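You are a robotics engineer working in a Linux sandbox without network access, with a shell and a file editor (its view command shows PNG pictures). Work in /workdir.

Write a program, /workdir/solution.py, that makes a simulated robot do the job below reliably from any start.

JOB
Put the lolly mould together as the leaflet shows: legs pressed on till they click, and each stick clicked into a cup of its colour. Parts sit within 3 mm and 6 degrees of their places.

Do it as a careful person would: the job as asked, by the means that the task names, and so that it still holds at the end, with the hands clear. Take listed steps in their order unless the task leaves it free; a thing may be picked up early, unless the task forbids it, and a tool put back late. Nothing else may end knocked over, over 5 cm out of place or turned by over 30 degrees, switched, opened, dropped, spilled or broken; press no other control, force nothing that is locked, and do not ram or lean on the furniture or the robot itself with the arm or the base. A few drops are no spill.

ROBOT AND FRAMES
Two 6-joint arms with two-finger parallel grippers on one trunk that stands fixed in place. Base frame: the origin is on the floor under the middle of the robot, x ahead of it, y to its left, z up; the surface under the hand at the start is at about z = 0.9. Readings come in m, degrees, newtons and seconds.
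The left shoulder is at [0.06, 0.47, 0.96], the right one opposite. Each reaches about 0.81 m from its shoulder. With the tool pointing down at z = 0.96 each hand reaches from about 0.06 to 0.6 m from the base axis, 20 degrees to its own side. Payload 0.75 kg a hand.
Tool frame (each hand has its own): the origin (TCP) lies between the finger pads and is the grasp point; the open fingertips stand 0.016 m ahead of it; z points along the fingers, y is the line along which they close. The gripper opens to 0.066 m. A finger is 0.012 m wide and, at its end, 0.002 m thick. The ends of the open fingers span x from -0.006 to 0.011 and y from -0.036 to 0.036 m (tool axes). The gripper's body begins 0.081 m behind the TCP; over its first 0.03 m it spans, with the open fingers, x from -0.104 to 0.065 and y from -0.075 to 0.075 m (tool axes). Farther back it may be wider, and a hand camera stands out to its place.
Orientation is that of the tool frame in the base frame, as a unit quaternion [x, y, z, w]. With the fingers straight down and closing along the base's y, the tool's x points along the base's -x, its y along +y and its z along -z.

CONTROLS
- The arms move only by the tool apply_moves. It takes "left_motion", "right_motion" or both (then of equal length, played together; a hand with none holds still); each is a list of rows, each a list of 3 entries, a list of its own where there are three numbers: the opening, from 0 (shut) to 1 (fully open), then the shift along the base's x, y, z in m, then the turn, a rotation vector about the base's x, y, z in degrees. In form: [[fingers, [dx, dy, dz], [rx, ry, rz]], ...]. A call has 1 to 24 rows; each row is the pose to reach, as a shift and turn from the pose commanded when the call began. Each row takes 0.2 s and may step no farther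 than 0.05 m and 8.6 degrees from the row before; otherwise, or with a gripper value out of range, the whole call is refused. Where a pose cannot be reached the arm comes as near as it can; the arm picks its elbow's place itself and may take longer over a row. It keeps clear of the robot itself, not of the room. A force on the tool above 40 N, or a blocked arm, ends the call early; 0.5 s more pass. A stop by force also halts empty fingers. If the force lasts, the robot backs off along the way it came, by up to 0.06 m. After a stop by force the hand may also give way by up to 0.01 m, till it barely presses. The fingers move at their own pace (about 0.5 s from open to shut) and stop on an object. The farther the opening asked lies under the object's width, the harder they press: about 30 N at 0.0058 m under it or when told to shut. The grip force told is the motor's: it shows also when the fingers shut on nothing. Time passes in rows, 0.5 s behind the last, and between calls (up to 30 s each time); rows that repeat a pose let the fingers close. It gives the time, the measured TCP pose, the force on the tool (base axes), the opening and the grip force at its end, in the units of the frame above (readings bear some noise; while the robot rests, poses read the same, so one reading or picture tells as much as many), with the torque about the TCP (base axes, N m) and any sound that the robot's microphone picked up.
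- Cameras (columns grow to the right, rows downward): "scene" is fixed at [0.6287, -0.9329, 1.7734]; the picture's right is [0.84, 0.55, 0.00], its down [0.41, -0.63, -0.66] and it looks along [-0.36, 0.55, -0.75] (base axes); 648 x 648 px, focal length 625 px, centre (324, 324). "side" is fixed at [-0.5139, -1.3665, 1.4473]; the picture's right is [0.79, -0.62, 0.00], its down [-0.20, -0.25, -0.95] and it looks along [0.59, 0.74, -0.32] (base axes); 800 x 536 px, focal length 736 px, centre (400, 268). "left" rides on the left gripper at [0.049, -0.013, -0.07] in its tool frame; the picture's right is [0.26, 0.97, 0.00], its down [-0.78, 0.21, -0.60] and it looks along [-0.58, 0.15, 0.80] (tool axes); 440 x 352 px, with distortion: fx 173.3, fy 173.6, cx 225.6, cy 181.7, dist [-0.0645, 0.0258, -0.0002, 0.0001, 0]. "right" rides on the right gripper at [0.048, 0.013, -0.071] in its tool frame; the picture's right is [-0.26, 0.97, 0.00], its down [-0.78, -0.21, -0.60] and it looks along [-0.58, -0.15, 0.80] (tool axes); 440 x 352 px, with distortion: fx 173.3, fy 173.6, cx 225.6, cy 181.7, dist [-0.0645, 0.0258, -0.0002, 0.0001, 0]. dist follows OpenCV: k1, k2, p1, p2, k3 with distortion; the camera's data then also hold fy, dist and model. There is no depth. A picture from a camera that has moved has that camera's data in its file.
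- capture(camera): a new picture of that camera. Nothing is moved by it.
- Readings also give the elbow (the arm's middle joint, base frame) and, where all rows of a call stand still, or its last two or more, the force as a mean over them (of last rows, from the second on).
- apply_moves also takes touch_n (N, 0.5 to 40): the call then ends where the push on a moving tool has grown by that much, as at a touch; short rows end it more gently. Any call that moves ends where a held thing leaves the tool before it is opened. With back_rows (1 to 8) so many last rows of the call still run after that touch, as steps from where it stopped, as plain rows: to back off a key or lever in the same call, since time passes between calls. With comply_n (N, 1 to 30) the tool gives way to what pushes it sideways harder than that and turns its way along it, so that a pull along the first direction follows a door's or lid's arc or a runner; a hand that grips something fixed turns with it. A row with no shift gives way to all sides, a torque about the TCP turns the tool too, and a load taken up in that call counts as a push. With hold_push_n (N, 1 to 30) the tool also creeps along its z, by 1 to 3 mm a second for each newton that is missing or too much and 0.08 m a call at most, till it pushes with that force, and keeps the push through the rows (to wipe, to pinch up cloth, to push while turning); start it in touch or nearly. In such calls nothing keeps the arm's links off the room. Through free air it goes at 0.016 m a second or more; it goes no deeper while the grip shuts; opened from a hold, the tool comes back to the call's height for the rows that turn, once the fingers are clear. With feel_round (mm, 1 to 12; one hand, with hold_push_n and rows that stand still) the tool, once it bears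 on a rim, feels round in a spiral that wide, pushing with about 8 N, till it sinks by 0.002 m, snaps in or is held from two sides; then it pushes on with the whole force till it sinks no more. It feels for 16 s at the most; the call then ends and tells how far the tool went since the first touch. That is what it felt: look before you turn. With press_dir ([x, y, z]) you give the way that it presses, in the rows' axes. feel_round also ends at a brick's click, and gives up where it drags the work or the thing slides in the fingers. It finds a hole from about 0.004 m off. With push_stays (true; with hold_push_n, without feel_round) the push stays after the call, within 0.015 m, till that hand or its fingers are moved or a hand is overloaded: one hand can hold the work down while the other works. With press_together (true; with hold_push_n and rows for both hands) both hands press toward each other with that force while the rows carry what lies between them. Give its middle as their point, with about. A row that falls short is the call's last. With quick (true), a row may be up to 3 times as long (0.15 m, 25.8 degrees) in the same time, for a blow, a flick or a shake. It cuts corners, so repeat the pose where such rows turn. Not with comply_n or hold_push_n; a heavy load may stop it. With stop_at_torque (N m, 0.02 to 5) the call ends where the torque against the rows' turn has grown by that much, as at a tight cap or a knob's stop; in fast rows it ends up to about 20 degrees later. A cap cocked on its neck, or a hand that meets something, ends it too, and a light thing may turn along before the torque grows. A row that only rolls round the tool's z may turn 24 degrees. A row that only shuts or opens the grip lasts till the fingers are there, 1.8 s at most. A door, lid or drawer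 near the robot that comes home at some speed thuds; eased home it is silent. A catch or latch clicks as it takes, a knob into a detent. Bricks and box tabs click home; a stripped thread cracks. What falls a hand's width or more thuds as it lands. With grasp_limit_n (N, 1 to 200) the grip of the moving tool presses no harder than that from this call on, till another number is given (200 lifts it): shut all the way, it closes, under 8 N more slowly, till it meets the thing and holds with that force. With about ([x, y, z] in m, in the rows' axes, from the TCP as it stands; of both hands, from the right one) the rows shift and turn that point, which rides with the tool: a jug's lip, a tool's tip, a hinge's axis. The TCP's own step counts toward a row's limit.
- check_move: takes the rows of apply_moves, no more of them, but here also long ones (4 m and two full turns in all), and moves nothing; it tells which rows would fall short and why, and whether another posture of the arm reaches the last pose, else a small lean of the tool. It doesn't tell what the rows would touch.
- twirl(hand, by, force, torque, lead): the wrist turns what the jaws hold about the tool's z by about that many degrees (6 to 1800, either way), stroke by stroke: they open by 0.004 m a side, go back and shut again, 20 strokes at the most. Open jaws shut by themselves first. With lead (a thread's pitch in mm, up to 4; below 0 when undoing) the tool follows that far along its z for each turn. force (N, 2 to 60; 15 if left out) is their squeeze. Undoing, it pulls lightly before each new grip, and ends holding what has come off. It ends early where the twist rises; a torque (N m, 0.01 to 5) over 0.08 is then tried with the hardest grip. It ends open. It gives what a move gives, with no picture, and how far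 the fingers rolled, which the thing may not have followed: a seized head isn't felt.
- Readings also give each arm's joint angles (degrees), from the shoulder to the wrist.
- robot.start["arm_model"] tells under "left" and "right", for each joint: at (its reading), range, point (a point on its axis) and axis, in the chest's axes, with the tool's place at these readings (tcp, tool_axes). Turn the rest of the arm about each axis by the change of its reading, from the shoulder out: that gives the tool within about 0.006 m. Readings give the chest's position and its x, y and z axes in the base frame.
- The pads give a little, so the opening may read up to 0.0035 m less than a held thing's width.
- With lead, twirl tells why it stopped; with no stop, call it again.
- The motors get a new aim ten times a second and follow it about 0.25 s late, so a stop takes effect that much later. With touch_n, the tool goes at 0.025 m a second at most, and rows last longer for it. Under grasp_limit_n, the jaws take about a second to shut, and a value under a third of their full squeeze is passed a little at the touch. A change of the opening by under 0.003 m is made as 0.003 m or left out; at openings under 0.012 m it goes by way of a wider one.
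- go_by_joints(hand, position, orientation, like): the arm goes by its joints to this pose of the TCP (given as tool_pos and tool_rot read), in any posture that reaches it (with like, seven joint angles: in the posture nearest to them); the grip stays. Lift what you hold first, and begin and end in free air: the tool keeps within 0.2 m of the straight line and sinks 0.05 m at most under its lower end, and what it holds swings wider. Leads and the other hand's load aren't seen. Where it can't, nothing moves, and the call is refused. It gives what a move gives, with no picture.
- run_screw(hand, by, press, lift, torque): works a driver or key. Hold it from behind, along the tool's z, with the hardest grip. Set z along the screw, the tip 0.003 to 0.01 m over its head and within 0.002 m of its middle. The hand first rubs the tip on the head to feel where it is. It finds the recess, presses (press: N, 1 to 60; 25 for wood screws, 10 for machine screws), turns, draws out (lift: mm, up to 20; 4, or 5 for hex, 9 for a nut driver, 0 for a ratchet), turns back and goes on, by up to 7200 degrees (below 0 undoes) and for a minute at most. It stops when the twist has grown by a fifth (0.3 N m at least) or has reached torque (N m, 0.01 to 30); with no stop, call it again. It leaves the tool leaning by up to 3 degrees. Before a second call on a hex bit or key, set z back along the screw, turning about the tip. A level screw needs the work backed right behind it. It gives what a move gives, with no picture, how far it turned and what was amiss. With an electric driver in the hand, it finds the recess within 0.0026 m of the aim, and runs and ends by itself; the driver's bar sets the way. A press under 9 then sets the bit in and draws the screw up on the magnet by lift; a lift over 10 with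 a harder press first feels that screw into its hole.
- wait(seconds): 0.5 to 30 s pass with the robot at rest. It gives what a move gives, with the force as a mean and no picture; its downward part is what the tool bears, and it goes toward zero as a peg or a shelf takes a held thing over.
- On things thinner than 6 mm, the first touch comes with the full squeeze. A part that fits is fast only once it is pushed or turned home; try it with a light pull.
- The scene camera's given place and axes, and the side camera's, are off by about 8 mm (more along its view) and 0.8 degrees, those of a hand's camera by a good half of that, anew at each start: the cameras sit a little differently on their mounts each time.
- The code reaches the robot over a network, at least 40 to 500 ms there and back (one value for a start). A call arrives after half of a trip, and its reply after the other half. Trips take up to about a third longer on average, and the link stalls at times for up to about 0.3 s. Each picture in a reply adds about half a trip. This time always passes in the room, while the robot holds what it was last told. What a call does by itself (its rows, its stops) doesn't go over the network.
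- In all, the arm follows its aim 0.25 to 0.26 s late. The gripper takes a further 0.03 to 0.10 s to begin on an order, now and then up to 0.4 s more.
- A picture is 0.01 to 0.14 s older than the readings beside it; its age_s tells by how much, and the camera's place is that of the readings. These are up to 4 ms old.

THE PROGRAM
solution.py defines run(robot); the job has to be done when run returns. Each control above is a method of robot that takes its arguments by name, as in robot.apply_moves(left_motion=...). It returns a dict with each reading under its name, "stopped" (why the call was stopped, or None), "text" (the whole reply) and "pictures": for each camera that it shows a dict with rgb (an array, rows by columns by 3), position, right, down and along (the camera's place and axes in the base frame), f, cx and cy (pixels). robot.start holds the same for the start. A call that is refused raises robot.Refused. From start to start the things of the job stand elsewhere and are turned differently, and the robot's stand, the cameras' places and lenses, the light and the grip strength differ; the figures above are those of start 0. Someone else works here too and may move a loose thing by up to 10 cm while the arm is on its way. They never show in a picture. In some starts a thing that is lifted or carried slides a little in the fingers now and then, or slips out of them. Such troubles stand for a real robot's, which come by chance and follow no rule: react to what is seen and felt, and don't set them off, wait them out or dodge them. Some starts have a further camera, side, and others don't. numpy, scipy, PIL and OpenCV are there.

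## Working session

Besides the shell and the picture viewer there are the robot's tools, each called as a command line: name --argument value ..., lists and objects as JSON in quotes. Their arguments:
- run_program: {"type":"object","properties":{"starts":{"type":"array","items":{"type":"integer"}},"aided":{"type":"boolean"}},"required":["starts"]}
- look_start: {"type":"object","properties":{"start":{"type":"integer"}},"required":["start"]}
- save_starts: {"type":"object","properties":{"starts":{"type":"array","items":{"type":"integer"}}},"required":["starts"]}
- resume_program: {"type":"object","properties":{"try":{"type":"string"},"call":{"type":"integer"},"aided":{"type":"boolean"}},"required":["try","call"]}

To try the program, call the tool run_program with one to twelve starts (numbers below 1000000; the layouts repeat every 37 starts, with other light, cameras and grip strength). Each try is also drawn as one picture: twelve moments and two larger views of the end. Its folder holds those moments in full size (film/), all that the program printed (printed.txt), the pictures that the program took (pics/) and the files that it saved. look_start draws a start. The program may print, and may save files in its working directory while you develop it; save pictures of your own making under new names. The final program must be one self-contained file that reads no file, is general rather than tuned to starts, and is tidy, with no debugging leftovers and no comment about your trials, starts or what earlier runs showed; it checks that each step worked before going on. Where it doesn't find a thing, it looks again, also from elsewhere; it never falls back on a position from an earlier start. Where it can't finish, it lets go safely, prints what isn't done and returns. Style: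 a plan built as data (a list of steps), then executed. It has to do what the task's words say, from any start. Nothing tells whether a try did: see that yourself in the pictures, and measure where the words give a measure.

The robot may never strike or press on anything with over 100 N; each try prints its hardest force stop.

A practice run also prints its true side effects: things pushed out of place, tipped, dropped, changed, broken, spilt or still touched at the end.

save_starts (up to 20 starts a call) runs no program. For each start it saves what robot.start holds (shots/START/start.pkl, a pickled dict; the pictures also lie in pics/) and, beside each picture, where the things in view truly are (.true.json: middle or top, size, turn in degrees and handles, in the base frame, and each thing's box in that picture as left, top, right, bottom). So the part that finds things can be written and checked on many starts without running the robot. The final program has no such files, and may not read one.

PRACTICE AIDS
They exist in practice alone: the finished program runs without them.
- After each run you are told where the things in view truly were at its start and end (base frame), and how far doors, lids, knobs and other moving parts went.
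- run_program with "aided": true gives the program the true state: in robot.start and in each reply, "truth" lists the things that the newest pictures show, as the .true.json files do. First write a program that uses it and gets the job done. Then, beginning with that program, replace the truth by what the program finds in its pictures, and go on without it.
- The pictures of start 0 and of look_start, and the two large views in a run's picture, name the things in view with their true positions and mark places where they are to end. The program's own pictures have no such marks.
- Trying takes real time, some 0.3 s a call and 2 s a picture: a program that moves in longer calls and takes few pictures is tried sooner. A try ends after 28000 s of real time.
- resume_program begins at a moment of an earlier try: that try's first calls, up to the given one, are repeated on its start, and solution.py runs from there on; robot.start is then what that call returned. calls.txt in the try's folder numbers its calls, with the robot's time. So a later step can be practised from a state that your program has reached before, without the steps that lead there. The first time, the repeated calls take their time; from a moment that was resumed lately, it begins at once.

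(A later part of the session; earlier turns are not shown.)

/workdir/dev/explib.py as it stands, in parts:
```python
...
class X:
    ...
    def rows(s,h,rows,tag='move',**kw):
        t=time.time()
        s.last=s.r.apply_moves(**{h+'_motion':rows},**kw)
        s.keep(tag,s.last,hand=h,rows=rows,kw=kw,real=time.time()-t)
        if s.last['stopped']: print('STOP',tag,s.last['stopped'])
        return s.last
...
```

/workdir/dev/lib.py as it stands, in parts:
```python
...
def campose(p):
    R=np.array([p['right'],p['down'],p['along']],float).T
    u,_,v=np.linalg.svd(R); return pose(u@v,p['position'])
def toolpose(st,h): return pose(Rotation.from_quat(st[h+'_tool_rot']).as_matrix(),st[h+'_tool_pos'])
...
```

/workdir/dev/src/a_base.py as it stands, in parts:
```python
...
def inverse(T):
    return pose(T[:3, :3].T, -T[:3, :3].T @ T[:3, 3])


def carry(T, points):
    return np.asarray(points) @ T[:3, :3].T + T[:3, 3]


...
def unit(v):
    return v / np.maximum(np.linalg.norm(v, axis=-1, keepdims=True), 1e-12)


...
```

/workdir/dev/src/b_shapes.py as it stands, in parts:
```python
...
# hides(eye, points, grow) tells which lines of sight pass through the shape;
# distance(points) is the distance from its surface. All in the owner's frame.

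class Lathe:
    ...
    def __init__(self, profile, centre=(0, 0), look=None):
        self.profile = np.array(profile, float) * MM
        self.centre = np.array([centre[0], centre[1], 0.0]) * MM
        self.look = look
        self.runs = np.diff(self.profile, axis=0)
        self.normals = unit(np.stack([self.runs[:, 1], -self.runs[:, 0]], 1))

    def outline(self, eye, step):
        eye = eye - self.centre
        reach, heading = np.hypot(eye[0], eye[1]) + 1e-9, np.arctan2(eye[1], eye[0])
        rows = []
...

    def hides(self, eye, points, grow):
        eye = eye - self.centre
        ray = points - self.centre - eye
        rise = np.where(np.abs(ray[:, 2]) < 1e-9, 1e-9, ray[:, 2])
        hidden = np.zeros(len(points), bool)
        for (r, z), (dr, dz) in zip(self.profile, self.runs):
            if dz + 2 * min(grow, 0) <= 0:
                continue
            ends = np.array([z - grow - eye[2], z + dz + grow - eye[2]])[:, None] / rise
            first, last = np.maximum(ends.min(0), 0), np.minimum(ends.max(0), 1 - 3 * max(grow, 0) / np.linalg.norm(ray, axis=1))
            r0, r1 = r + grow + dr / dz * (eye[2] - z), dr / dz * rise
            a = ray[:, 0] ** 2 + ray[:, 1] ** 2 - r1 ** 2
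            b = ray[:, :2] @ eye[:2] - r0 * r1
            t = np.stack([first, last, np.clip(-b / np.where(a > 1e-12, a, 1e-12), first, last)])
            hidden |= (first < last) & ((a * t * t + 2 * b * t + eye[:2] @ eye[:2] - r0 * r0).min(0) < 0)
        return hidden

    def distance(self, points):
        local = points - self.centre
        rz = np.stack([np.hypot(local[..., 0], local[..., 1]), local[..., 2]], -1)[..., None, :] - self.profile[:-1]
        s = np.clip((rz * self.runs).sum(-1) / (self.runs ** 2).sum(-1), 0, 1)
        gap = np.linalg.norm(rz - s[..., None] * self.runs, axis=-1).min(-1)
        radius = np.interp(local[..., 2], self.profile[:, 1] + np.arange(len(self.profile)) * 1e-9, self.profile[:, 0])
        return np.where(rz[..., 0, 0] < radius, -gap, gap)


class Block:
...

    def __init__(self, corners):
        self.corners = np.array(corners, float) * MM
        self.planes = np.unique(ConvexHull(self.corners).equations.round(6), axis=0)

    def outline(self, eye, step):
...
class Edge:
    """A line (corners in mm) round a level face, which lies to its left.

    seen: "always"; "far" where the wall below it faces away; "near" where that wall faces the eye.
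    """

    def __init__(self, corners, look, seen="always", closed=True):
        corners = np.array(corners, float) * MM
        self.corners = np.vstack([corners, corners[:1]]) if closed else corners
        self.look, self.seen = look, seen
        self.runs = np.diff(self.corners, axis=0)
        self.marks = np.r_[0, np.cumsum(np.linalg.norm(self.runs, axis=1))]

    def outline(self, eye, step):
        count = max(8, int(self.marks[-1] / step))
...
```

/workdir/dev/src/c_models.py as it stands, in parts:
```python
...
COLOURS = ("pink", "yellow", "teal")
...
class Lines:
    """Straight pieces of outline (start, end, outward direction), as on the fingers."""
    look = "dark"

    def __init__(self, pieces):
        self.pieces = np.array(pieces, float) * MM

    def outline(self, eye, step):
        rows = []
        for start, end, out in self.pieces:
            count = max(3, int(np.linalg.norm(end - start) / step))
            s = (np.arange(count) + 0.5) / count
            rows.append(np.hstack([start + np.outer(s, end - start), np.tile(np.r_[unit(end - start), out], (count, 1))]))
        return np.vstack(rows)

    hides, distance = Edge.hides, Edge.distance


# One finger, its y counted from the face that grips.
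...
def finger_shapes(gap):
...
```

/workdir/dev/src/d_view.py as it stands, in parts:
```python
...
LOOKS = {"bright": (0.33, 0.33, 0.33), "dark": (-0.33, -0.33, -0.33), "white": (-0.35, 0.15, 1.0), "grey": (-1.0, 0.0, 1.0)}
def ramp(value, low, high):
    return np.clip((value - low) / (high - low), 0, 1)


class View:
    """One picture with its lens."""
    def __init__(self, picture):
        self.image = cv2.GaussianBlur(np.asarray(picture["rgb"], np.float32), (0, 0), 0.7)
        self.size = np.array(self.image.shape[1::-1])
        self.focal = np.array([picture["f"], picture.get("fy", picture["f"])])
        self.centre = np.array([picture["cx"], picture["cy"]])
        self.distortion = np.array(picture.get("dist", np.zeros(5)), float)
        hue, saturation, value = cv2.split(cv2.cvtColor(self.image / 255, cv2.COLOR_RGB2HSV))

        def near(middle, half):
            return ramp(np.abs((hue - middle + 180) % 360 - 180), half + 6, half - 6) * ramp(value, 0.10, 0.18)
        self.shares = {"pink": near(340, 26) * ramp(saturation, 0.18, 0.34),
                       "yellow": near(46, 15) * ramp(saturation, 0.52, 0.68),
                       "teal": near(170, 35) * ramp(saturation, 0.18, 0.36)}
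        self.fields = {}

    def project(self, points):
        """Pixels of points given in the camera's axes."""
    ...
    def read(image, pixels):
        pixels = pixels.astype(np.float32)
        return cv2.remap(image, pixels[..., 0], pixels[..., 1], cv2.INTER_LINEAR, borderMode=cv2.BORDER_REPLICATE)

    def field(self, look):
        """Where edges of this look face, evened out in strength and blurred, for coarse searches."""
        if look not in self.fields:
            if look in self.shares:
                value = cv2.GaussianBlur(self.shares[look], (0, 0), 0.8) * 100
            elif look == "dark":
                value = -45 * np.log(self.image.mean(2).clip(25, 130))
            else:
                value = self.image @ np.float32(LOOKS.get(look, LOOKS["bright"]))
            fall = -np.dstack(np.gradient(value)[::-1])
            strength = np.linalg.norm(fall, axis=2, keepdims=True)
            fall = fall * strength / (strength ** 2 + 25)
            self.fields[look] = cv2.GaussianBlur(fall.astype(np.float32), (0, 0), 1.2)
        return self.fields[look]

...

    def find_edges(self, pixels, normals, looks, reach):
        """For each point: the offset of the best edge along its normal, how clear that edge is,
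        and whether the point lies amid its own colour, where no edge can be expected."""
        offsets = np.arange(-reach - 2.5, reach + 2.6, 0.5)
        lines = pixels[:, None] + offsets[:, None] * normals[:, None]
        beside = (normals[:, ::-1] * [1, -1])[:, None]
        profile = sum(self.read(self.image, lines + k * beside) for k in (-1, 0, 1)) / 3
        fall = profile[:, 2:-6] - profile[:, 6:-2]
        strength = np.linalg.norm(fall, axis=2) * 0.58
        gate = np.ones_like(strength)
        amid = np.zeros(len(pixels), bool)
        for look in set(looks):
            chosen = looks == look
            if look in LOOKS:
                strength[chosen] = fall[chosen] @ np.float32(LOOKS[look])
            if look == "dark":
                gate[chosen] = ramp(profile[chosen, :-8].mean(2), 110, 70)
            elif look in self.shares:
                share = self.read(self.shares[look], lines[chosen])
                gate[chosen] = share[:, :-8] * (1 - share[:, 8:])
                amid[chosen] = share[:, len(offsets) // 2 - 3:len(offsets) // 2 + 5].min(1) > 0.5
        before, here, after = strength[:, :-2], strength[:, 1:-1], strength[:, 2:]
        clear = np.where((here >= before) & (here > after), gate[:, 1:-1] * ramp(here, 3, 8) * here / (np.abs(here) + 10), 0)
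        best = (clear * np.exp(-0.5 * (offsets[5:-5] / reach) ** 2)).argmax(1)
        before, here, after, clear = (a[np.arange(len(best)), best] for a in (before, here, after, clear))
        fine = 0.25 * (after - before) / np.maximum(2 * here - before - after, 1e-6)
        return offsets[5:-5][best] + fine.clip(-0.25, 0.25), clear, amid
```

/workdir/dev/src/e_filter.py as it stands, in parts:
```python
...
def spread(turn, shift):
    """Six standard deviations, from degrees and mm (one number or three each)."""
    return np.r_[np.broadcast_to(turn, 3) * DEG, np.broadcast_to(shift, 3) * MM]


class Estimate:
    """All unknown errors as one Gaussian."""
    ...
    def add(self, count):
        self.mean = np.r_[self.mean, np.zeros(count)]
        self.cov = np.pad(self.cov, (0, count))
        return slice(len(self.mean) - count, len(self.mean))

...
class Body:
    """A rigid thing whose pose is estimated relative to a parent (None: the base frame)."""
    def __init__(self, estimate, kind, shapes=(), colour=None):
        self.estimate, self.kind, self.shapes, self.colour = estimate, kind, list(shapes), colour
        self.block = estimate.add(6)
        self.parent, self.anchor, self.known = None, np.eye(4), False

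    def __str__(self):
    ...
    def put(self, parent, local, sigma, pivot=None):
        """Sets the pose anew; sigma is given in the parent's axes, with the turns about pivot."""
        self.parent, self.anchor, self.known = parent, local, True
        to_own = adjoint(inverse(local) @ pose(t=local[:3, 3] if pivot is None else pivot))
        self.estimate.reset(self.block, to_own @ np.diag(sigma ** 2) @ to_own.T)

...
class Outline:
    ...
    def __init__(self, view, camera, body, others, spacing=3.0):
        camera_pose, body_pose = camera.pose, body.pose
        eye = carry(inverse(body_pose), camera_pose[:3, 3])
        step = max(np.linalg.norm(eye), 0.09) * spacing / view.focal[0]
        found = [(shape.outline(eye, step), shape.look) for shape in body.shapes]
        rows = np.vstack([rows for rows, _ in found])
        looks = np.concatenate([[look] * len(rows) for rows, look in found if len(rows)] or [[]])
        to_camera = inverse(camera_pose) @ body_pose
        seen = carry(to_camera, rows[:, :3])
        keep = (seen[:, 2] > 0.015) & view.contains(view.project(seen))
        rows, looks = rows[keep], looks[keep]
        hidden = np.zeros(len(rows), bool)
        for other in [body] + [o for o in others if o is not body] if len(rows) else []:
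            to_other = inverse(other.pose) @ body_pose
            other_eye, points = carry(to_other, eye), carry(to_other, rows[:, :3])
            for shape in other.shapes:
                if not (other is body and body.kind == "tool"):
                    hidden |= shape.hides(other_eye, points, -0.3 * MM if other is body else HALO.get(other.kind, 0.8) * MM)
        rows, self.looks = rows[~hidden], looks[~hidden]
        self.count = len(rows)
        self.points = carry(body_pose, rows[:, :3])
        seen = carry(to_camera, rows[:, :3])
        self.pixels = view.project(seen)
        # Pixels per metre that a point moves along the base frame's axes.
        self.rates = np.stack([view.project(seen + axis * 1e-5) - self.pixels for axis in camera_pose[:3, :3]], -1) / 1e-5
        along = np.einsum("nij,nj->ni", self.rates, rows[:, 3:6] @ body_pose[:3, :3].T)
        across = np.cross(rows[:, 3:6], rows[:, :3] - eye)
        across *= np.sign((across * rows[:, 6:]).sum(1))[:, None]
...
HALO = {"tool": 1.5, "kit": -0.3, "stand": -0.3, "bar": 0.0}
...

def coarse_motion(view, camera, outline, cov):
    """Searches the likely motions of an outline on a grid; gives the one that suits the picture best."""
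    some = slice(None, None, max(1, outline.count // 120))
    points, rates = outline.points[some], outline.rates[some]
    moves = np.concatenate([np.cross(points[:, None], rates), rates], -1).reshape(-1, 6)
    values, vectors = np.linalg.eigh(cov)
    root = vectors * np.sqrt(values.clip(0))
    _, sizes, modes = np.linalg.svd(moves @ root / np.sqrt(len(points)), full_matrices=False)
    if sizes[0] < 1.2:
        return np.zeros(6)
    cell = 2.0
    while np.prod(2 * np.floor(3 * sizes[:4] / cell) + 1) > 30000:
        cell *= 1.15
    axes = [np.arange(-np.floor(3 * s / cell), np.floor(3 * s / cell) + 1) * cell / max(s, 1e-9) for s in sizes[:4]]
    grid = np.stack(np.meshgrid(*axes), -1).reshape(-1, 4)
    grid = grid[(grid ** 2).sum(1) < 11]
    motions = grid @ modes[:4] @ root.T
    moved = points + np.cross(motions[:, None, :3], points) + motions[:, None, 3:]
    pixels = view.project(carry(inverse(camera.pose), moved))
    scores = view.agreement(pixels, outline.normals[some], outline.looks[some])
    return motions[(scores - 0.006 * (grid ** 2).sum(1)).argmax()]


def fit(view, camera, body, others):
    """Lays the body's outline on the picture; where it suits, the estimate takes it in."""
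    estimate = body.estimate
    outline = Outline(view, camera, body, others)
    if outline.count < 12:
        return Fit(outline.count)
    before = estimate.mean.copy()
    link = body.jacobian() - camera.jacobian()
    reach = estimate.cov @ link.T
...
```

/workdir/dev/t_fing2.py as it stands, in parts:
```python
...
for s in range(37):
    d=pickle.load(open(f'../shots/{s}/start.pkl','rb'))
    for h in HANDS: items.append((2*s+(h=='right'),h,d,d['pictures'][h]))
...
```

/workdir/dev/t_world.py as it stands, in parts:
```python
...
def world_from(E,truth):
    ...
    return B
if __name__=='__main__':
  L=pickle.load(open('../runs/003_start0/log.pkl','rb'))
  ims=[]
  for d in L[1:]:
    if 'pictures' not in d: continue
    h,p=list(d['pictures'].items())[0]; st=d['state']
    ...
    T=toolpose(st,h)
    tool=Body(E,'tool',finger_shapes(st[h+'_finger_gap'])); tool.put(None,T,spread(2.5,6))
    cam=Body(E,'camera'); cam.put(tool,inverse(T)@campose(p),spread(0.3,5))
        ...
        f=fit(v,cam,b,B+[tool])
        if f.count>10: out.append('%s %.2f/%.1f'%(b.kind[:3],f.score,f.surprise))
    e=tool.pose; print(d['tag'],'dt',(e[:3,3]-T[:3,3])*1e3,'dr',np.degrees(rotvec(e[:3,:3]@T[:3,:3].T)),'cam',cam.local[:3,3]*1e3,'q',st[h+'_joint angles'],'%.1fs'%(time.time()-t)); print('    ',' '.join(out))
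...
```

View /workdir/v/a.png

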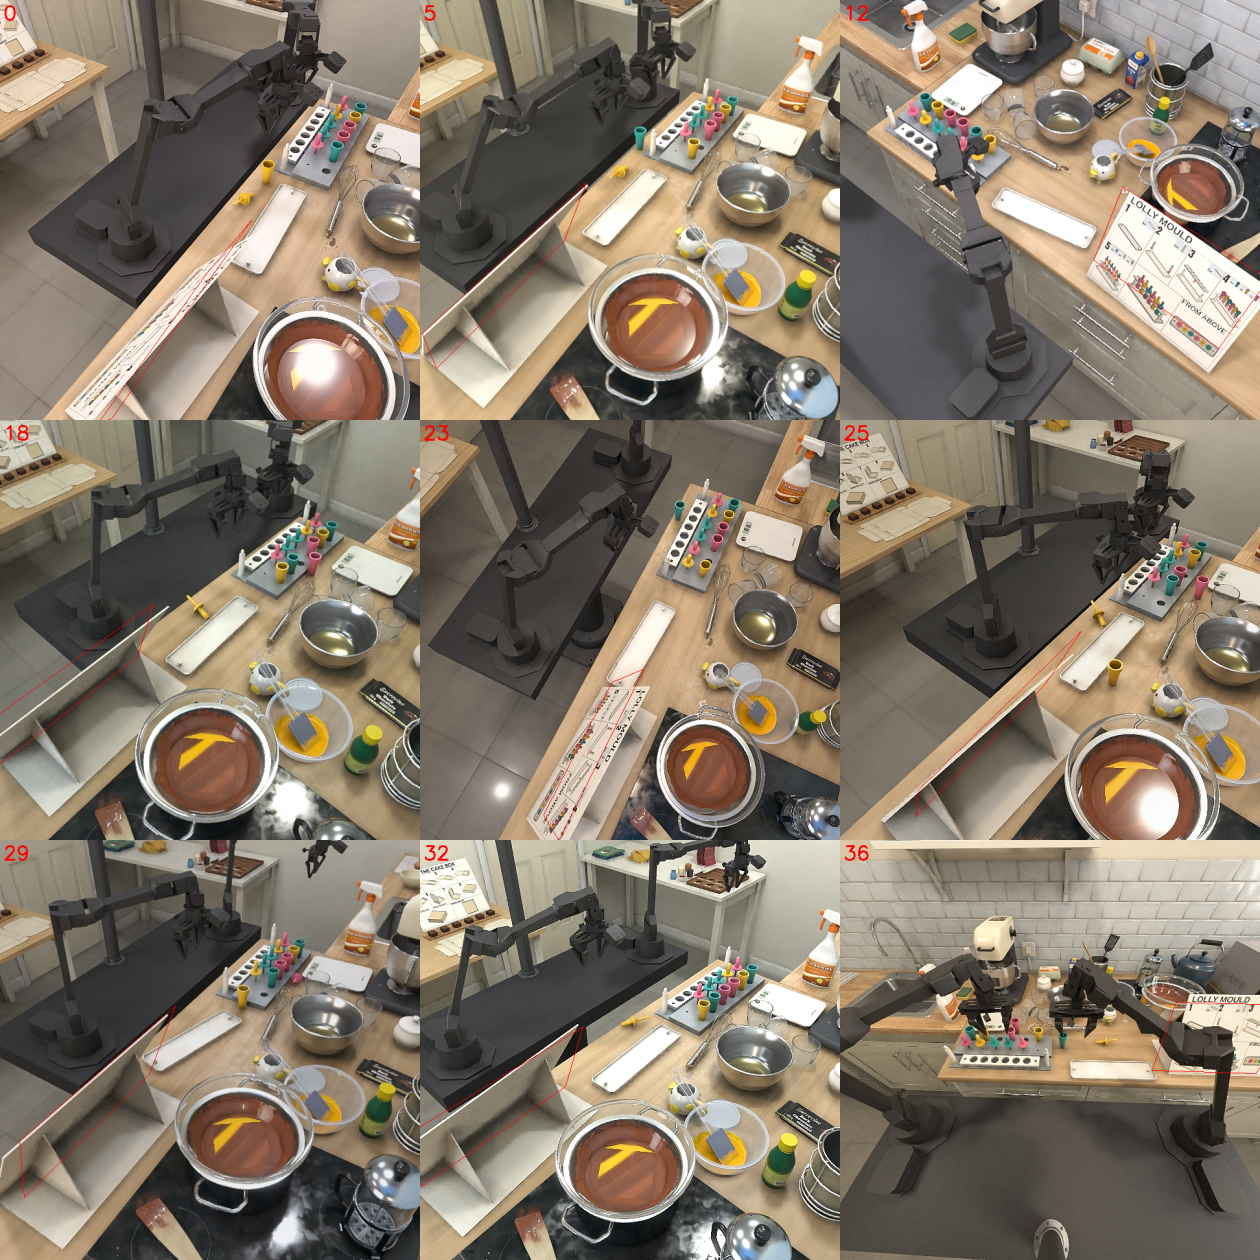

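```bash
cd /workdir/dev; python3 - <<'E'
s=open('src/b_shapes.py').read()
old=s[s.index('    def hides(self, eye, points, grow):\n        eye = eye - self.centre'):s.index('    def distance(self, points):\n        local = points - self.centre')]
new='''    def hides(self, eye, points, grow):
        eye = eye - self.centre
        ray = points - self.centre - eye
        rise = np.where(np.abs(ray[:, 2]) < 1e-9, 1e-9, ray[:, 2])
        tall = self.runs[:, 1] + 2 * min(grow, 0) > 0
        r, z, dr, dz = np.hstack([self.profile[:-1], self.runs])[tall].T[:, :, None]
        low, high = (z - grow - eye[2]) / rise, (z + dz + grow - eye[2]) / rise
        first = np.maximum(np.minimum(low, high), 0)
        last = np.minimum(np.maximum(low, high), 1 - 3 * max(grow, 0) / np.linalg.norm(ray, axis=1))
        r0, r1 = r + grow + dr / dz * (eye[2] - z), dr / dz * rise
        a = ray[:, 0] ** 2 + ray[:, 1] ** 2 - r1 ** 2
        b = ray[:, :2] @ eye[:2] - r0 * r1
        t = np.stack([first, last, np.minimum(np.maximum(-b / np.maximum(a, 1e-12), first), last)])
        return ((first < last) & ((a * t * t + 2 * b * t + eye[:2] @ eye[:2] - r0 * r0).min(0) < 0)).any(0)

'''
s=s.replace(old,new)
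s=s.replace('''        self.normals = unit(np.stack([self.runs[:, 1], -self.runs[:, 0]], 1))
''','''        self.normals = unit(np.stack([self.runs[:, 1], -self.runs[:, 0]], 1))
        rings = np.vstack([dotted(a, b, 12 * MM) for a, b in zip(self.profile[1:-2], self.profile[2:-1])])
        self.points = self.centre + np.array([(r * np.cos(a), r * np.sin(a), z) for r, z in np.unique(rings, axis=0)
                                              for a in np.linspace(0, 2 * np.pi, 4 + int(r / (1.5 * MM)), endpoint=False)])
''')
s=s.replace('''# distance(points) is the distance from its surface. All in the owner's frame.
''','''# distance(points) is the distance from its surface; points lie on it. All in the owner's frame.

def dotted(a, b, spacing):
    return np.linspace(a, b, 2 + int(np.linalg.norm(b - a) / spacing))

''')
s=s.replace('''    def __init__(self, corners):
        self.corners = np.array(corners, float) * MM
        self.planes = np.unique(ConvexHull(self.corners).equations.round(6), axis=0)
''','''    def __init__(self, corners, spacing=15):
        corners = np.array(corners, float) * MM
        hull = ConvexHull(corners)
        self.planes = np.unique(hull.equations.round(6), axis=0)
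        edges = [np.intersect1d(hull.simplices[i], hull.simplices[j]) for i, near in enumerate(hull.neighbors) for j in near
                 if i < j and hull.equations[i, :3] @ hull.equations[j, :3] < 0.99]
        self.points = np.unique(np.vstack([dotted(*corners[edge], spacing * MM) for edge in edges]), axis=0)
''')
s=s.replace('''    seen: "always"; "far" where the wall below it faces away; "near" where that wall faces the eye.
    """
''','''    seen: "always"; "far" where the wall below it faces away; "near" where that wall faces the eye.
    """
    points = np.zeros((0, 3))
''')
s=s.replace('''
    def hides(self, eye, points, grow):
        return np.zeros(len(points), bool)

    def distance(self, points):
        return np.full(points.shape[:-1], 1.0)
''','')
open('src/b_shapes.py','w').write(s)
s=open('src/c_models.py').read()
s=s.replace('''
    hides, distance = Edge.hides, Edge.distance
''','').replace('''    look = "dark"
''','''    look, points = "dark", Edge.points
''')
open('src/c_models.py','w').write(s)

s=open('src/d_view.py').read()
old=s[s.index('    def field(self, look):'):s.index('    def find_edges(')]
new='''    def field(self, look, blur):
        """Where edges of this look face (as x + iy), evened out in strength and blurred, for coarse searches."""
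        if (look, blur) not in self.fields:
            if look in COLOURS:
                value = cv2.GaussianBlur(self.shares[look], (0, 0), 0.8) * 100
            elif look == "dark":
                value = -45 * np.log(self.image.mean(2).clip(25, 130))
            elif look == "white":
                value = 100 * self.coolness
            else:
                value = self.image @ np.float32(LOOKS.get(look, LOOKS["bright"]))
            fall = -np.dstack(np.gradient(value)[::-1])
            strength = np.linalg.norm(fall, axis=2, keepdims=True)
            fall = cv2.GaussianBlur((fall * strength / (strength ** 2 + 25)).astype(np.float32), (0, 0), blur) * blur / 1.2
            self.fields[look, blur] = np.pad(fall[1:-1, 1:-1, 0] + 1j * fall[1:-1, 1:-1, 1], 1)
        return self.fields[look, blur]

    def agreement(self, pixels, normals, looks, blur):
        """How well each row of pixels lies on edges that face the normals' way."""
        total = np.zeros(len(pixels))
        column, row = (np.rint(pixels[..., k].clip(0, self.size[k] - 1)).astype(np.int32) for k in (0, 1))
        index = row * int(self.size[0]) + column
        for look in set(looks):
            chosen = looks == look
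            facing = (self.field(look, blur).take(index[:, chosen]) * (normals[chosen] @ [1, -1j]).astype(np.complex64)).real
            total += (np.abs(facing) * 0.6 if look == "any" else facing).sum(1)
        return total / len(looks)

'''
s=s.replace(old,new)
s=s.replace('''        self.fields = {}
''','''        self.coolness = np.log((self.image[..., 2] + 8) / (self.image[..., 0] + 8))
        self.fields = {}
''')
s=s.replace('''            elif look in self.shares:
                share''','''            elif look == "white":
                coolness = self.read(self.coolness, lines[chosen])
                gate[chosen] = ramp(coolness[:, :-8] - coolness[:, 8:], 0.04, 0.14)
            elif look in COLOURS:
                share''')
open('src/d_view.py','w').write(s)

s=open('src/e_filter.py').read()
old=s[s.index('def coarse_motion('):s.index('def fit(')]
new='''def coarse_motion(view, outline, cov, limit):
    """Searches an outline's likely motions, up to limit pixels, on a grid; gives the one that suits the picture best."""
    some = slice(None, None, max(1, outline.count // 90))
    points, rates = outline.points[some], outline.rates[some]
    moves = np.concatenate([np.cross(points[:, None], rates), rates], -1).reshape(-1, 6)
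    values, vectors = np.linalg.eigh(cov)
    root = vectors * np.sqrt(values.clip(0))
    _, sizes, modes = np.linalg.svd(moves @ root / np.sqrt(len(points)), full_matrices=False)
    if sizes[0] < 1.0:
        return np.zeros(6)
    spans = np.minimum(3 * sizes, limit)
    cell = 2.0
    while np.prod(2 * np.floor(spans / cell) + 1) > 60000:
        cell *= 1.15
    axes = [np.arange(-np.floor(span / cell), np.floor(span / cell) + 1) * cell for span in spans]
    grid = np.stack(np.meshgrid(*axes), -1).reshape(-1, 6)
    grid = grid[((grid / np.maximum(spans, 1e-9)) ** 2).sum(1) < 1.2] / np.maximum(sizes, 1e-9)
    motions = grid @ modes @ root.T
    pixels = np.float32(outline.pixels[some]) + (np.float32(motions) @ np.float32(moves.T)).reshape(len(grid), -1, 2)
    scores = view.agreement(pixels, outline.normals[some], outline.looks[some], 1.2 if cell < 3 else 2.0)
    return motions[(scores - 0.006 * (grid ** 2).sum(1)).argmax()]


'''
s=s.replace(old,new)
s=s.replace("def fit(view, camera, body, others):","def fit(view, camera, body, others, limit=30):")
s=s.replace("coarse_motion(view, camera, outline, cov)\n","coarse_motion(view, outline, cov, limit)\n")
s=s.replace('''        self.estimate, self.kind, self.shapes, self.colour = estimate, kind, list(shapes), colour
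        self.block = estimate.add(6)
        self.parent, self.anchor, self.known = None, np.eye(4), False
''','''        self.estimate, self.kind, self.colour = estimate, kind, colour
        self.block = estimate.add(6)
        self.parent, self.anchor, self.known = None, np.eye(4), False
        self.reshape(shapes)

    def reshape(self, shapes):
        self.drawn = [shape for shape in shapes if shape.look]
        self.solids = [shape for shape in shapes if len(shape.points)]
        self.points = np.vstack([shape.points for shape in self.solids] or [np.zeros((1, 3))])
        self.middle = (self.points.min(0) + self.points.max(0)) / 2
        self.radius = np.linalg.norm(self.points - self.middle, axis=1).max()
''')
s=s.replace("for shape in body.shapes]","for shape in body.drawn]")
old=s[s.index('        rows, looks = rows[keep], looks[keep]'):s.index('        self.count = len(rows)')]
new='''        self.index = np.flatnonzero(keep)
        for other in [body] * (body.kind != "tool") + [o for o in others if o is not body]:
            to_other = inverse(other.pose) @ body_pose
            other_eye, points = carry(to_other, eye), carry(to_other, rows[self.index, :3])
            passing = np.linalg.norm(np.cross(unit(points - other_eye), other.middle - other_eye), axis=1) < other.radius + 2 * MM
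            if passing.any():
                grow = -0.3 * MM if other is body else HALO.get(other.kind, 0.8) * MM
                hidden = np.any([shape.hides(other_eye, points, grow) for shape in other.solids], 0)
                self.index = self.index[~hidden]
        rows, self.looks = rows[self.index], looks[self.index]
'''
s=s.replace(old,new)
open('src/e_filter.py','w').write(s)
s=open('src/b_shapes.py').read()
s=s.replace('''    def outline(self, eye, step):
        return np.zeros((0, 9))

    def hides(self, eye, points, grow):
        start''','''    def hides(self, eye, points, grow):
        start''')
open('src/b_shapes.py','w').write(s)
E
python3 -m cProfile -s tottime t_world.py 2>&1 | cut -c1-150 | head -48
```

```text
cap left  dt [-3.347 -6.173 -0.956] dr [-0.767 -3.454 -0.975] cam [ 47.249 -11.807 -78.801] q [60.0, 14.1, 0.0, 60.3, 0.1, 106.9, 59.8] 1.6s
     F 0.99 bar 1.00/1.4 sta 0.65/0.7 kit 0.54/2.9 cup 0.74/0.5 cup 0.64/4.0 cup 0.55/0.5 cup 0.73/0.9 leg 0.86/1.4 leg 0.71/0.9 sti 1.00/0.3 sti 0.89
cap right a dt [  3.999 -10.222   4.598] dr [ 0.802 -0.732  0.379] cam [ 46.499  11.362 -69.192] q [46.3, -10.2, 0.0, 93.7, 0.2, 96.3, 46.1] 0.6s
     F 0.94 sta 0.99/1.0 kit 0.56/2.9 cup 0.68/2.4 leg 0.71/1.3
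cap left a dt [ 1.151 -5.291 -0.503] dr [-0.435 -2.606 -1.254] cam [ 47.174 -11.774 -78.796] q [54.5, 0.5, 0.0, 85.7, 0.2, 93.6, 54.6] 0.9s
     F 0.95 bar 1.00/1.4 kit 0.46/4.4 cup 0.62/1.0 cup 0.92/0.4 cup 0.53/0.8 cup 0.71/0.8 leg 0.77/2.4 leg 0.62/1.6 sti 0.73/0.4 sti 0.74/0.9
cap left b dt [ 3.048 -3.837 -4.886] dr [-0.13  -1.231 -0.766] cam [ 47.134 -11.733 -78.833] q [40.9, 18.1, 0.0, 67.9, 14.0, 108.9, 43.8] 1.0s
     F 0.92 bar 1.00/1.6 kit 0.76/3.7 cup 0.69/2.9 cup 0.83/3.2 cup 0.41/1.2 cup 0.43/1.1 leg 0.56/4.7 leg 0.52/0.7 sti 0.88/1.8 sti 0.97/2.1
cap left c dt [-1.645 -4.404  1.059] dr [ 0.557 -3.976 -1.675] cam [ 47.384 -11.744 -78.925] q [36.3, -7.5, 0.0, 99.8, -0.2, 72.6, 0.8] 1.1s
     F 0.94 bar 1.00/1.4 kit 0.62/3.8 cup 0.48/0.8 cup 0.86/0.6 cup 0.74/1.1 cup 0.43/1.1 leg 0.00/0.0 sti 0.91/1.2 sti 0.56/3.1 sti 0.95/1.3 sti 0.65
cap left d dt [ 0.281 -6.632 -0.799] dr [-0.691 -2.397 -1.375] cam [ 47.258 -11.749 -78.757] q [57.2, 16.3, 0.0, 72.2, -0.2, 91.8, 57.3] 1.1s
     F 0.99 bar 1.00/1.5 kit 0.40/1.9 cup 0.64/1.4 cup 0.50/0.9 cup 0.72/2.6 cup 0.67/1.2 leg 0.59/1.8 sti 0.72/0.3 sti 0.80/0.9 sti 0.67/0.8
cap left e dt [11.925 -7.733  2.54 ] dr [-1.189  6.939 -2.695] cam [ 47.182 -11.809 -78.57 ] q [61.7, -1.2, 0.0, 107.5, -19.4, 65.3, 68.7] 0.9s
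     F 0.97 bar 0.63/3.9 kit 0.36/6.0 cup 0.00/0.2 cup 0.23/0.6 cup 0.14/0.6 cup 0.00/0.0 sti 0.49/2.7 sti 0.21/2.4
cap left f dt [2.929 1.053 0.353] dr [ 1.512 -2.676 -1.259] cam [ 47.186 -11.697 -78.671] q [19.8, -30.2, 0.0, 117.8, 0.3, 92.3, 19.6] 1.0s
     F 0.97 bar 0.99/1.5 kit 0.50/2.9 cup 0.92/2.2 leg 0.69/1.1 sti 0.75/0.6
cap left shut dt [3.924 1.164 4.339] dr [ 1.177 -1.844 -1.298] cam [ 46.793 -11.819 -73.24 ] q [19.8, -30.1, 0.0, 117.9, 0.3, 92.3, 19.6] 0.9s
     F 0.49 bar 1.00/1.6 kit 0.44/2.7 cup 1.00/0.3 cup 0.86/0.4 leg 0.66/1.7 sti 0.71/1.0 sti 1.00/0.4 sti 0.70/1.3
cap right b dt [ 1.809  0.267 -6.85 ] dr [-1.221 -1.875  0.53 ] cam [ 46.506  11.391 -69.121] q [32.0, 11.0, 0.0, 83.0, 8.1, 98.9, 32.2] 0.3s
     F 0.97 sta 0.89/1.5
cap right c dt [ 0.992  2.005 -0.625] dr [ 0.275 -2.264  1.098] cam [ 46.463  11.344 -69.102] q [48.2, 5.3, 0.0, 91.6, 0.7, 63.0, -2.8] 1.1s
     F 0.97 sta 0.84/1.0 bar 1.00/1.3 kit 0.44/3.4 cup 0.31/4.2 cup 0.82/2.0 leg 0.73/0.9
cap right d dt [ 0.557 -3.032  2.573] dr [ 2.29  -0.056  3.747] cam [ 46.487  11.365 -69.185] q [48.3, 8.2, 0.0, 101.6, 0.7, 50.0, -1.8] 0.7s
     F 0.99 sta 0.77/1.9 kit 0.70/4.5 cup 0.00/1.7 cup 0.23/2.0
cap right e dt [1.767 0.039 2.537] dr [-0.492 -0.671  1.237] cam [ 46.508  11.384 -69.319] q [47.7, -11.6, 0.0, 118.9, -0.2, 73.5, -12.3] 0.9s
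     F 0.98 sta 0.67/1.2 bar 1.00/1.0 kit 0.38/4.4 cup 0.70/3.1 cup 0.47/1.1 leg 0.72/3.0 sti 0.58/1.4
cap right half dt [ 2.189  0.701 -2.772] dr [-0.125 -2.265  1.986] cam [ 45.887  11.309 -68.472] q [47.7, -11.6, 0.0, 118.9, -0.3, 73.5, -12.3] 1.1s
     F 0.99 sta 0.66/1.3 kit 0.49/6.5 cup 0.73/2.3 cup 1.00/1.5
cap right shut dt [2.875 2.01  1.23 ] dr [-0.319 -1.497  1.455] cam [ 45.55   10.678 -67.079] q [47.7, -11.5, 0.0, 118.9, -0.1, 73.3, -12.3] 0.4s
     F 0.52 sta 0.93/1.1
         5094925 function calls (4973544 primitive calls) in 16.625 seconds

   Ordered by: internal time

   ncalls  tottime  percall  cumtime  percall filename:lineno(function)
       49    1.599    0.033    1.599    0.033 {method 'take' of 'numpy.ndarray' objects}
      120    1.174    0.010    1.572    0.013 d_view.py:75(<genexpr>)
    31877    1.088    0.000    1.088    0.000 {Rodrigues}
   102395    0.808    0.000    0.808    0.000 {method 'reduce' of 'numpy.ufunc' objects}
      116    0.725    0.006    4.871    0.042 e_filter.py:135(coarse_motion)
     4280    0.663    0.000    0.907    0.000 b_shapes.py:50(hides)
    23955    0.564    0.000    1.888    0.000 numeric.py:1556(cross)
      903    0.560    0.001    7.947    0.009 e_filter.py:80(__init__)
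   145590    0.475    0.000    0.721    0.000 numeric.py:1420(normalize_axis_tuple)
      715    0.436    0.001    1.212    0.002 b_shapes.py:24(outline)
    50174    0.344    0.000    0.834    0.000 _linalg.py:2623(norm)
    72795    0.336    0.000    1.209    0.000 numeric.py:1482(moveaxis)
       40    0.322    0.008    4.047    0.101 d_view.py:72(agreement)
```

```bash
cd /workdir/dev; python3 - <<'E'
s=open('src/e_filter.py').read()
old=s[s.index("    scores = view.agreement(pixels, outline.normals[some]"):s.index('def fit(')]
new='''    look = outline.normals[some], outline.looks[some], 1.2 if cell < 3 else 2.0
    unlikely = 0.006 * (grid ** 2).sum(1)
    best = np.argsort(unlikely - view.agreement(pixels, *look))[:1500]
    motions = motions[best]
    moved = points + np.cross(motions[:, None, :3], points) + motions[:, None, 3:]
    return motions[(view.agreement(view.project(carry(outline.to_camera, moved)), *look) - unlikely[best]).argmax()]


'''
s=s.replace(old,new)
s=s.replace('''        to_camera = inverse(camera_pose) @ body_pose
''','''        self.to_camera = inverse(camera_pose)
        to_camera = self.to_camera @ body_pose
''')
open('src/e_filter.py','w').write(s)
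E
cat > ba_collect.py <<'E'
from t_world import *
items=[]
def things(s):
    th={}
    for f in glob.glob(f'../shots/{s}/pics/*.true.json'):
        j=json.load(open(f))
        for t in (j if isinstance(j,list) else j['things']): th[(t['name'],tuple(t['centre']))]=t
    return list(th.values())
def one(tag,p,st,h,truth):
    v=View(p)
    for group in ('bar','stand'):
        E=Estimate(); B=world_from(E,truth); T=toolpose(st,h)
        tool=Body(E,'tool',finger_shapes(st[h+'_finger_gap'])); tool.put(None,T,spread(2.0,5))
        cam=Body(E,'camera'); cam.put(tool,inverse(T)@campose(p),spread(0.3,5))
        if st[h+'_finger_gap']>0.03: fit(v,cam,tool,[])
        else: continue
        b=[b for b in B if b.kind==group][0]
        if group=='stand':
            fit(v,cam,[b for b in B if b.kind=='bar'][0],B+[tool])
        f=fit(v,cam,b,B+[tool],45)
        if f.good and f.hits>60 and f.score>(0.85 if group=='bar' else .6):
            if group=='bar': anchor=B[0]
            else: anchor=b
            A=inverse(anchor.pose)
            items.append(dict(tag=tag,group=group,picture=p,cam=A@cam.pose,tool=inverse(cam.pose)@tool.pose,gap=st[h+'_finger_gap'],
               bodies=[(o.kind,o.colour,A@o.pose,o.parent is anchor or o is anchor) for o in B]))
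            print(tag,group,f,'dist %.2f'%np.linalg.norm((A@cam.pose)[:3,3]),end=' | ')
if __name__=='__main__':
    L=pickle.load(open('../runs/003_start0/log.pkl','rb'))
    for d in L[1:]:
        if 'pictures' in d:
            h,p=list(d['pictures'].items())[0]; one(d['tag'],p,d['state'],h,d['truth'])
    for s in range(37):
        d=pickle.load(open(f'../shots/{s}/start.pkl','rb'))
        for h in HANDS: one(f'{s}{h[0]}',d['pictures'][h],d,h,things(s))
    pickle.dump(items,open('../v/items.pkl','wb')); print(len(items))
E
time python3 ba_collect.py | sed 's/surprise/s/g; s/score //g' | fold -w 220
```

```text
cap left  bar 271/271 1.00 s 1.6 dist 0.32 | cap right a stand 110/111 0.99 s 1.2 dist 0.31 | cap left a bar 311/311 1.00 s 1.7 dist 0.27 | cap left b bar 348/348 1.00 s 1.9 dist 0.25 | cap left c bar 213/213 1.00 s 1.7 
dist 0.24 | cap left d bar 355/355 1.00 s 1.8 dist 0.24 | cap left e bar 495/495 1.00 s 2.5 dist 0.17 | cap left f bar 100/101 0.99 s 1.7 dist 0.33 | cap right b stand 159/180 0.88 s 1.8 dist 0.21 | cap right c stand 90/
107 0.84 s 1.4 dist 0.20 | cap right d stand 127/142 0.89 s 1.9 dist 0.15 | cap right e stand 120/172 0.70 s 1.3 dist 0.22 | cap right half stand 109/158 0.69 s 1.4 dist 0.22 | 0l bar 275/275 1.00 s 1.6 dist 0.31 | 0r ba
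r 107/107 1.00 s 1.5 dist 0.37 | 0r stand 100/119 0.84 s 1.5 dist 0.36 | 1r stand 86/95 0.91 s 1.8 dist 0.40 | 2r stand 64/80 0.80 s 3.2 dist 0.41 | 3l bar 302/302 1.00 s 1.4 dist 0.28 | 3r stand 136/155 0.88 s 2.4 dist 
0.33 | 4l bar 290/290 1.00 s 1.2 dist 0.29 | 4r bar 88/88 1.00 s 1.9 dist 0.40 | 4r stand 97/107 0.91 s 2.3 dist 0.34 | 5l bar 246/246 1.00 s 1.1 dist 0.31 | 5r bar 62/62 1.00 s 1.6 dist 0.43 | 5r stand 87/98 0.89 s 3.0 
dist 0.36 | 6l bar 189/189 1.00 s 3.6 dist 0.30 | 6r stand 119/134 0.89 s 2.5 dist 0.32 | 7l bar 273/273 1.00 s 1.5 dist 0.31 | 7r stand 63/72 0.88 s 1.8 dist 0.43 | 8l bar 254/254 1.00 s 1.7 dist 0.30 | 8r bar 67/67 1.0
0 s 1.4 dist 0.42 | 8r stand 82/96 0.85 s 3.1 dist 0.36 | 9l bar 271/271 1.00 s 3.0 dist 0.32 | 9r bar 86/86 1.00 s 2.0 dist 0.37 | 9r stand 122/140 0.87 s 1.7 dist 0.33 | 10l bar 262/262 1.00 s 2.0 dist 0.32 | 10r stand
 111/123 0.90 s 2.0 dist 0.31 | 11r stand 73/85 0.86 s 3.3 dist 0.43 | 12r stand 77/90 0.86 s 1.6 dist 0.39 | 13l bar 187/187 1.00 s 1.3 dist 0.34 | 13r bar 65/65 1.00 s 1.9 dist 0.40 | 13r stand 64/75 0.85 s 3.2 dist 0.
38 | 14r stand 76/87 0.87 s 2.0 dist 0.39 | 15l bar 290/290 1.00 s 4.1 dist 0.29 | 15r bar 74/74 1.00 s 2.5 dist 0.41 | 15r stand 100/109 0.92 s 1.6 dist 0.34 | 16r bar 118/119 0.99 s 3.4 dist 0.37 | 16r stand 82/96 0.85
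 s 2.8 dist 0.38 | 17l bar 276/276 1.00 s 2.2 dist 0.30 | 17r bar 97/97 1.00 s 2.7 dist 0.38 | 17r stand 77/94 0.82 s 2.5 dist 0.37 | 18l bar 290/290 1.00 s 2.1 dist 0.29 | 18r bar 98/98 1.00 s 1.9 dist 0.36 | 18r stand 
88/120 0.73 s 1.9 dist 0.37 | 19l bar 261/261 1.00 s 1.0 dist 0.32 | 19r bar 74/74 1.00 s 2.8 dist 0.39 | 19r stand 112/142 0.79 s 2.5 dist 0.32 | 20l bar 299/299 1.00 s 2.0 dist 0.29 | 20r bar 134/134 1.00 s 3.4 dist 0.
37 | 20r stand 80/95 0.84 s 1.9 dist 0.38 | 21l bar 219/219 1.00 s 3.2 dist 0.33 | 21r bar 78/78 1.00 s 2.0 dist 0.42 | 21r stand 76/88 0.86 s 2.9 dist 0.37 | 22l bar 202/202 1.00 s 2.6 dist 0.30 | 22r bar 77/77 1.00 s 2
.5 dist 0.38 | 22r stand 72/93 0.77 s 2.3 dist 0.37 | 25l bar 309/310 1.00 s 2.3 dist 0.28 | 25r stand 124/149 0.83 s 1.9 dist 0.31 | 26l bar 258/258 1.00 s 1.1 dist 0.33 | 26r bar 86/86 1.00 s 2.4 dist 0.38 | 26r stand 
111/121 0.92 s 1.8 dist 0.34 | 27l bar 302/302 1.00 s 2.3 dist 0.28 | 27r stand 119/142 0.84 s 1.4 dist 0.33 | 28l bar 300/300 1.00 s 1.3 dist 0.28 | 28r bar 117/117 1.00 s 1.5 dist 0.37 | 28r stand 100/125 0.80 s 2.5 di
st 0.36 | 29r bar 79/79 1.00 s 1.8 dist 0.42 | 29r stand 122/146 0.84 s 2.2 dist 0.34 | 30l bar 290/290 1.00 s 1.7 dist 0.29 | 30r bar 78/78 1.00 s 2.0 dist 0.41 | 30r stand 140/161 0.87 s 2.1 dist 0.31 | 31l bar 297/297
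 1.00 s 1.7 dist 0.29 | 31r bar 79/79 1.00 s 2.5 dist 0.37 | 31r stand 80/95 0.84 s 2.5 dist 0.38 | 32r stand 104/121 0.86 s 3.7 dist 0.41 | 33l bar 283/283 1.00 s 3.4 dist 0.28 | 33r stand 119/147 0.81 s 2.2 dist 0.32 |
 34l bar 246/246 1.00 s 1.6 dist 0.29 | 34r stand 83/97 0.86 s 3.1 dist 0.35 | 35r stand 109/125 0.87 s 1.7 dist 0.32 | 36l bar 290/290 1.00 s 3.6 dist 0.29 | 36r bar 65/65 1.00 s 2.4 dist 0.38 | 36r stand 155/171 0.91 s
 1.6 dist 0.33 | 94
real	1m19.036s
user	1m34.077s
sys	0m17.576s
```

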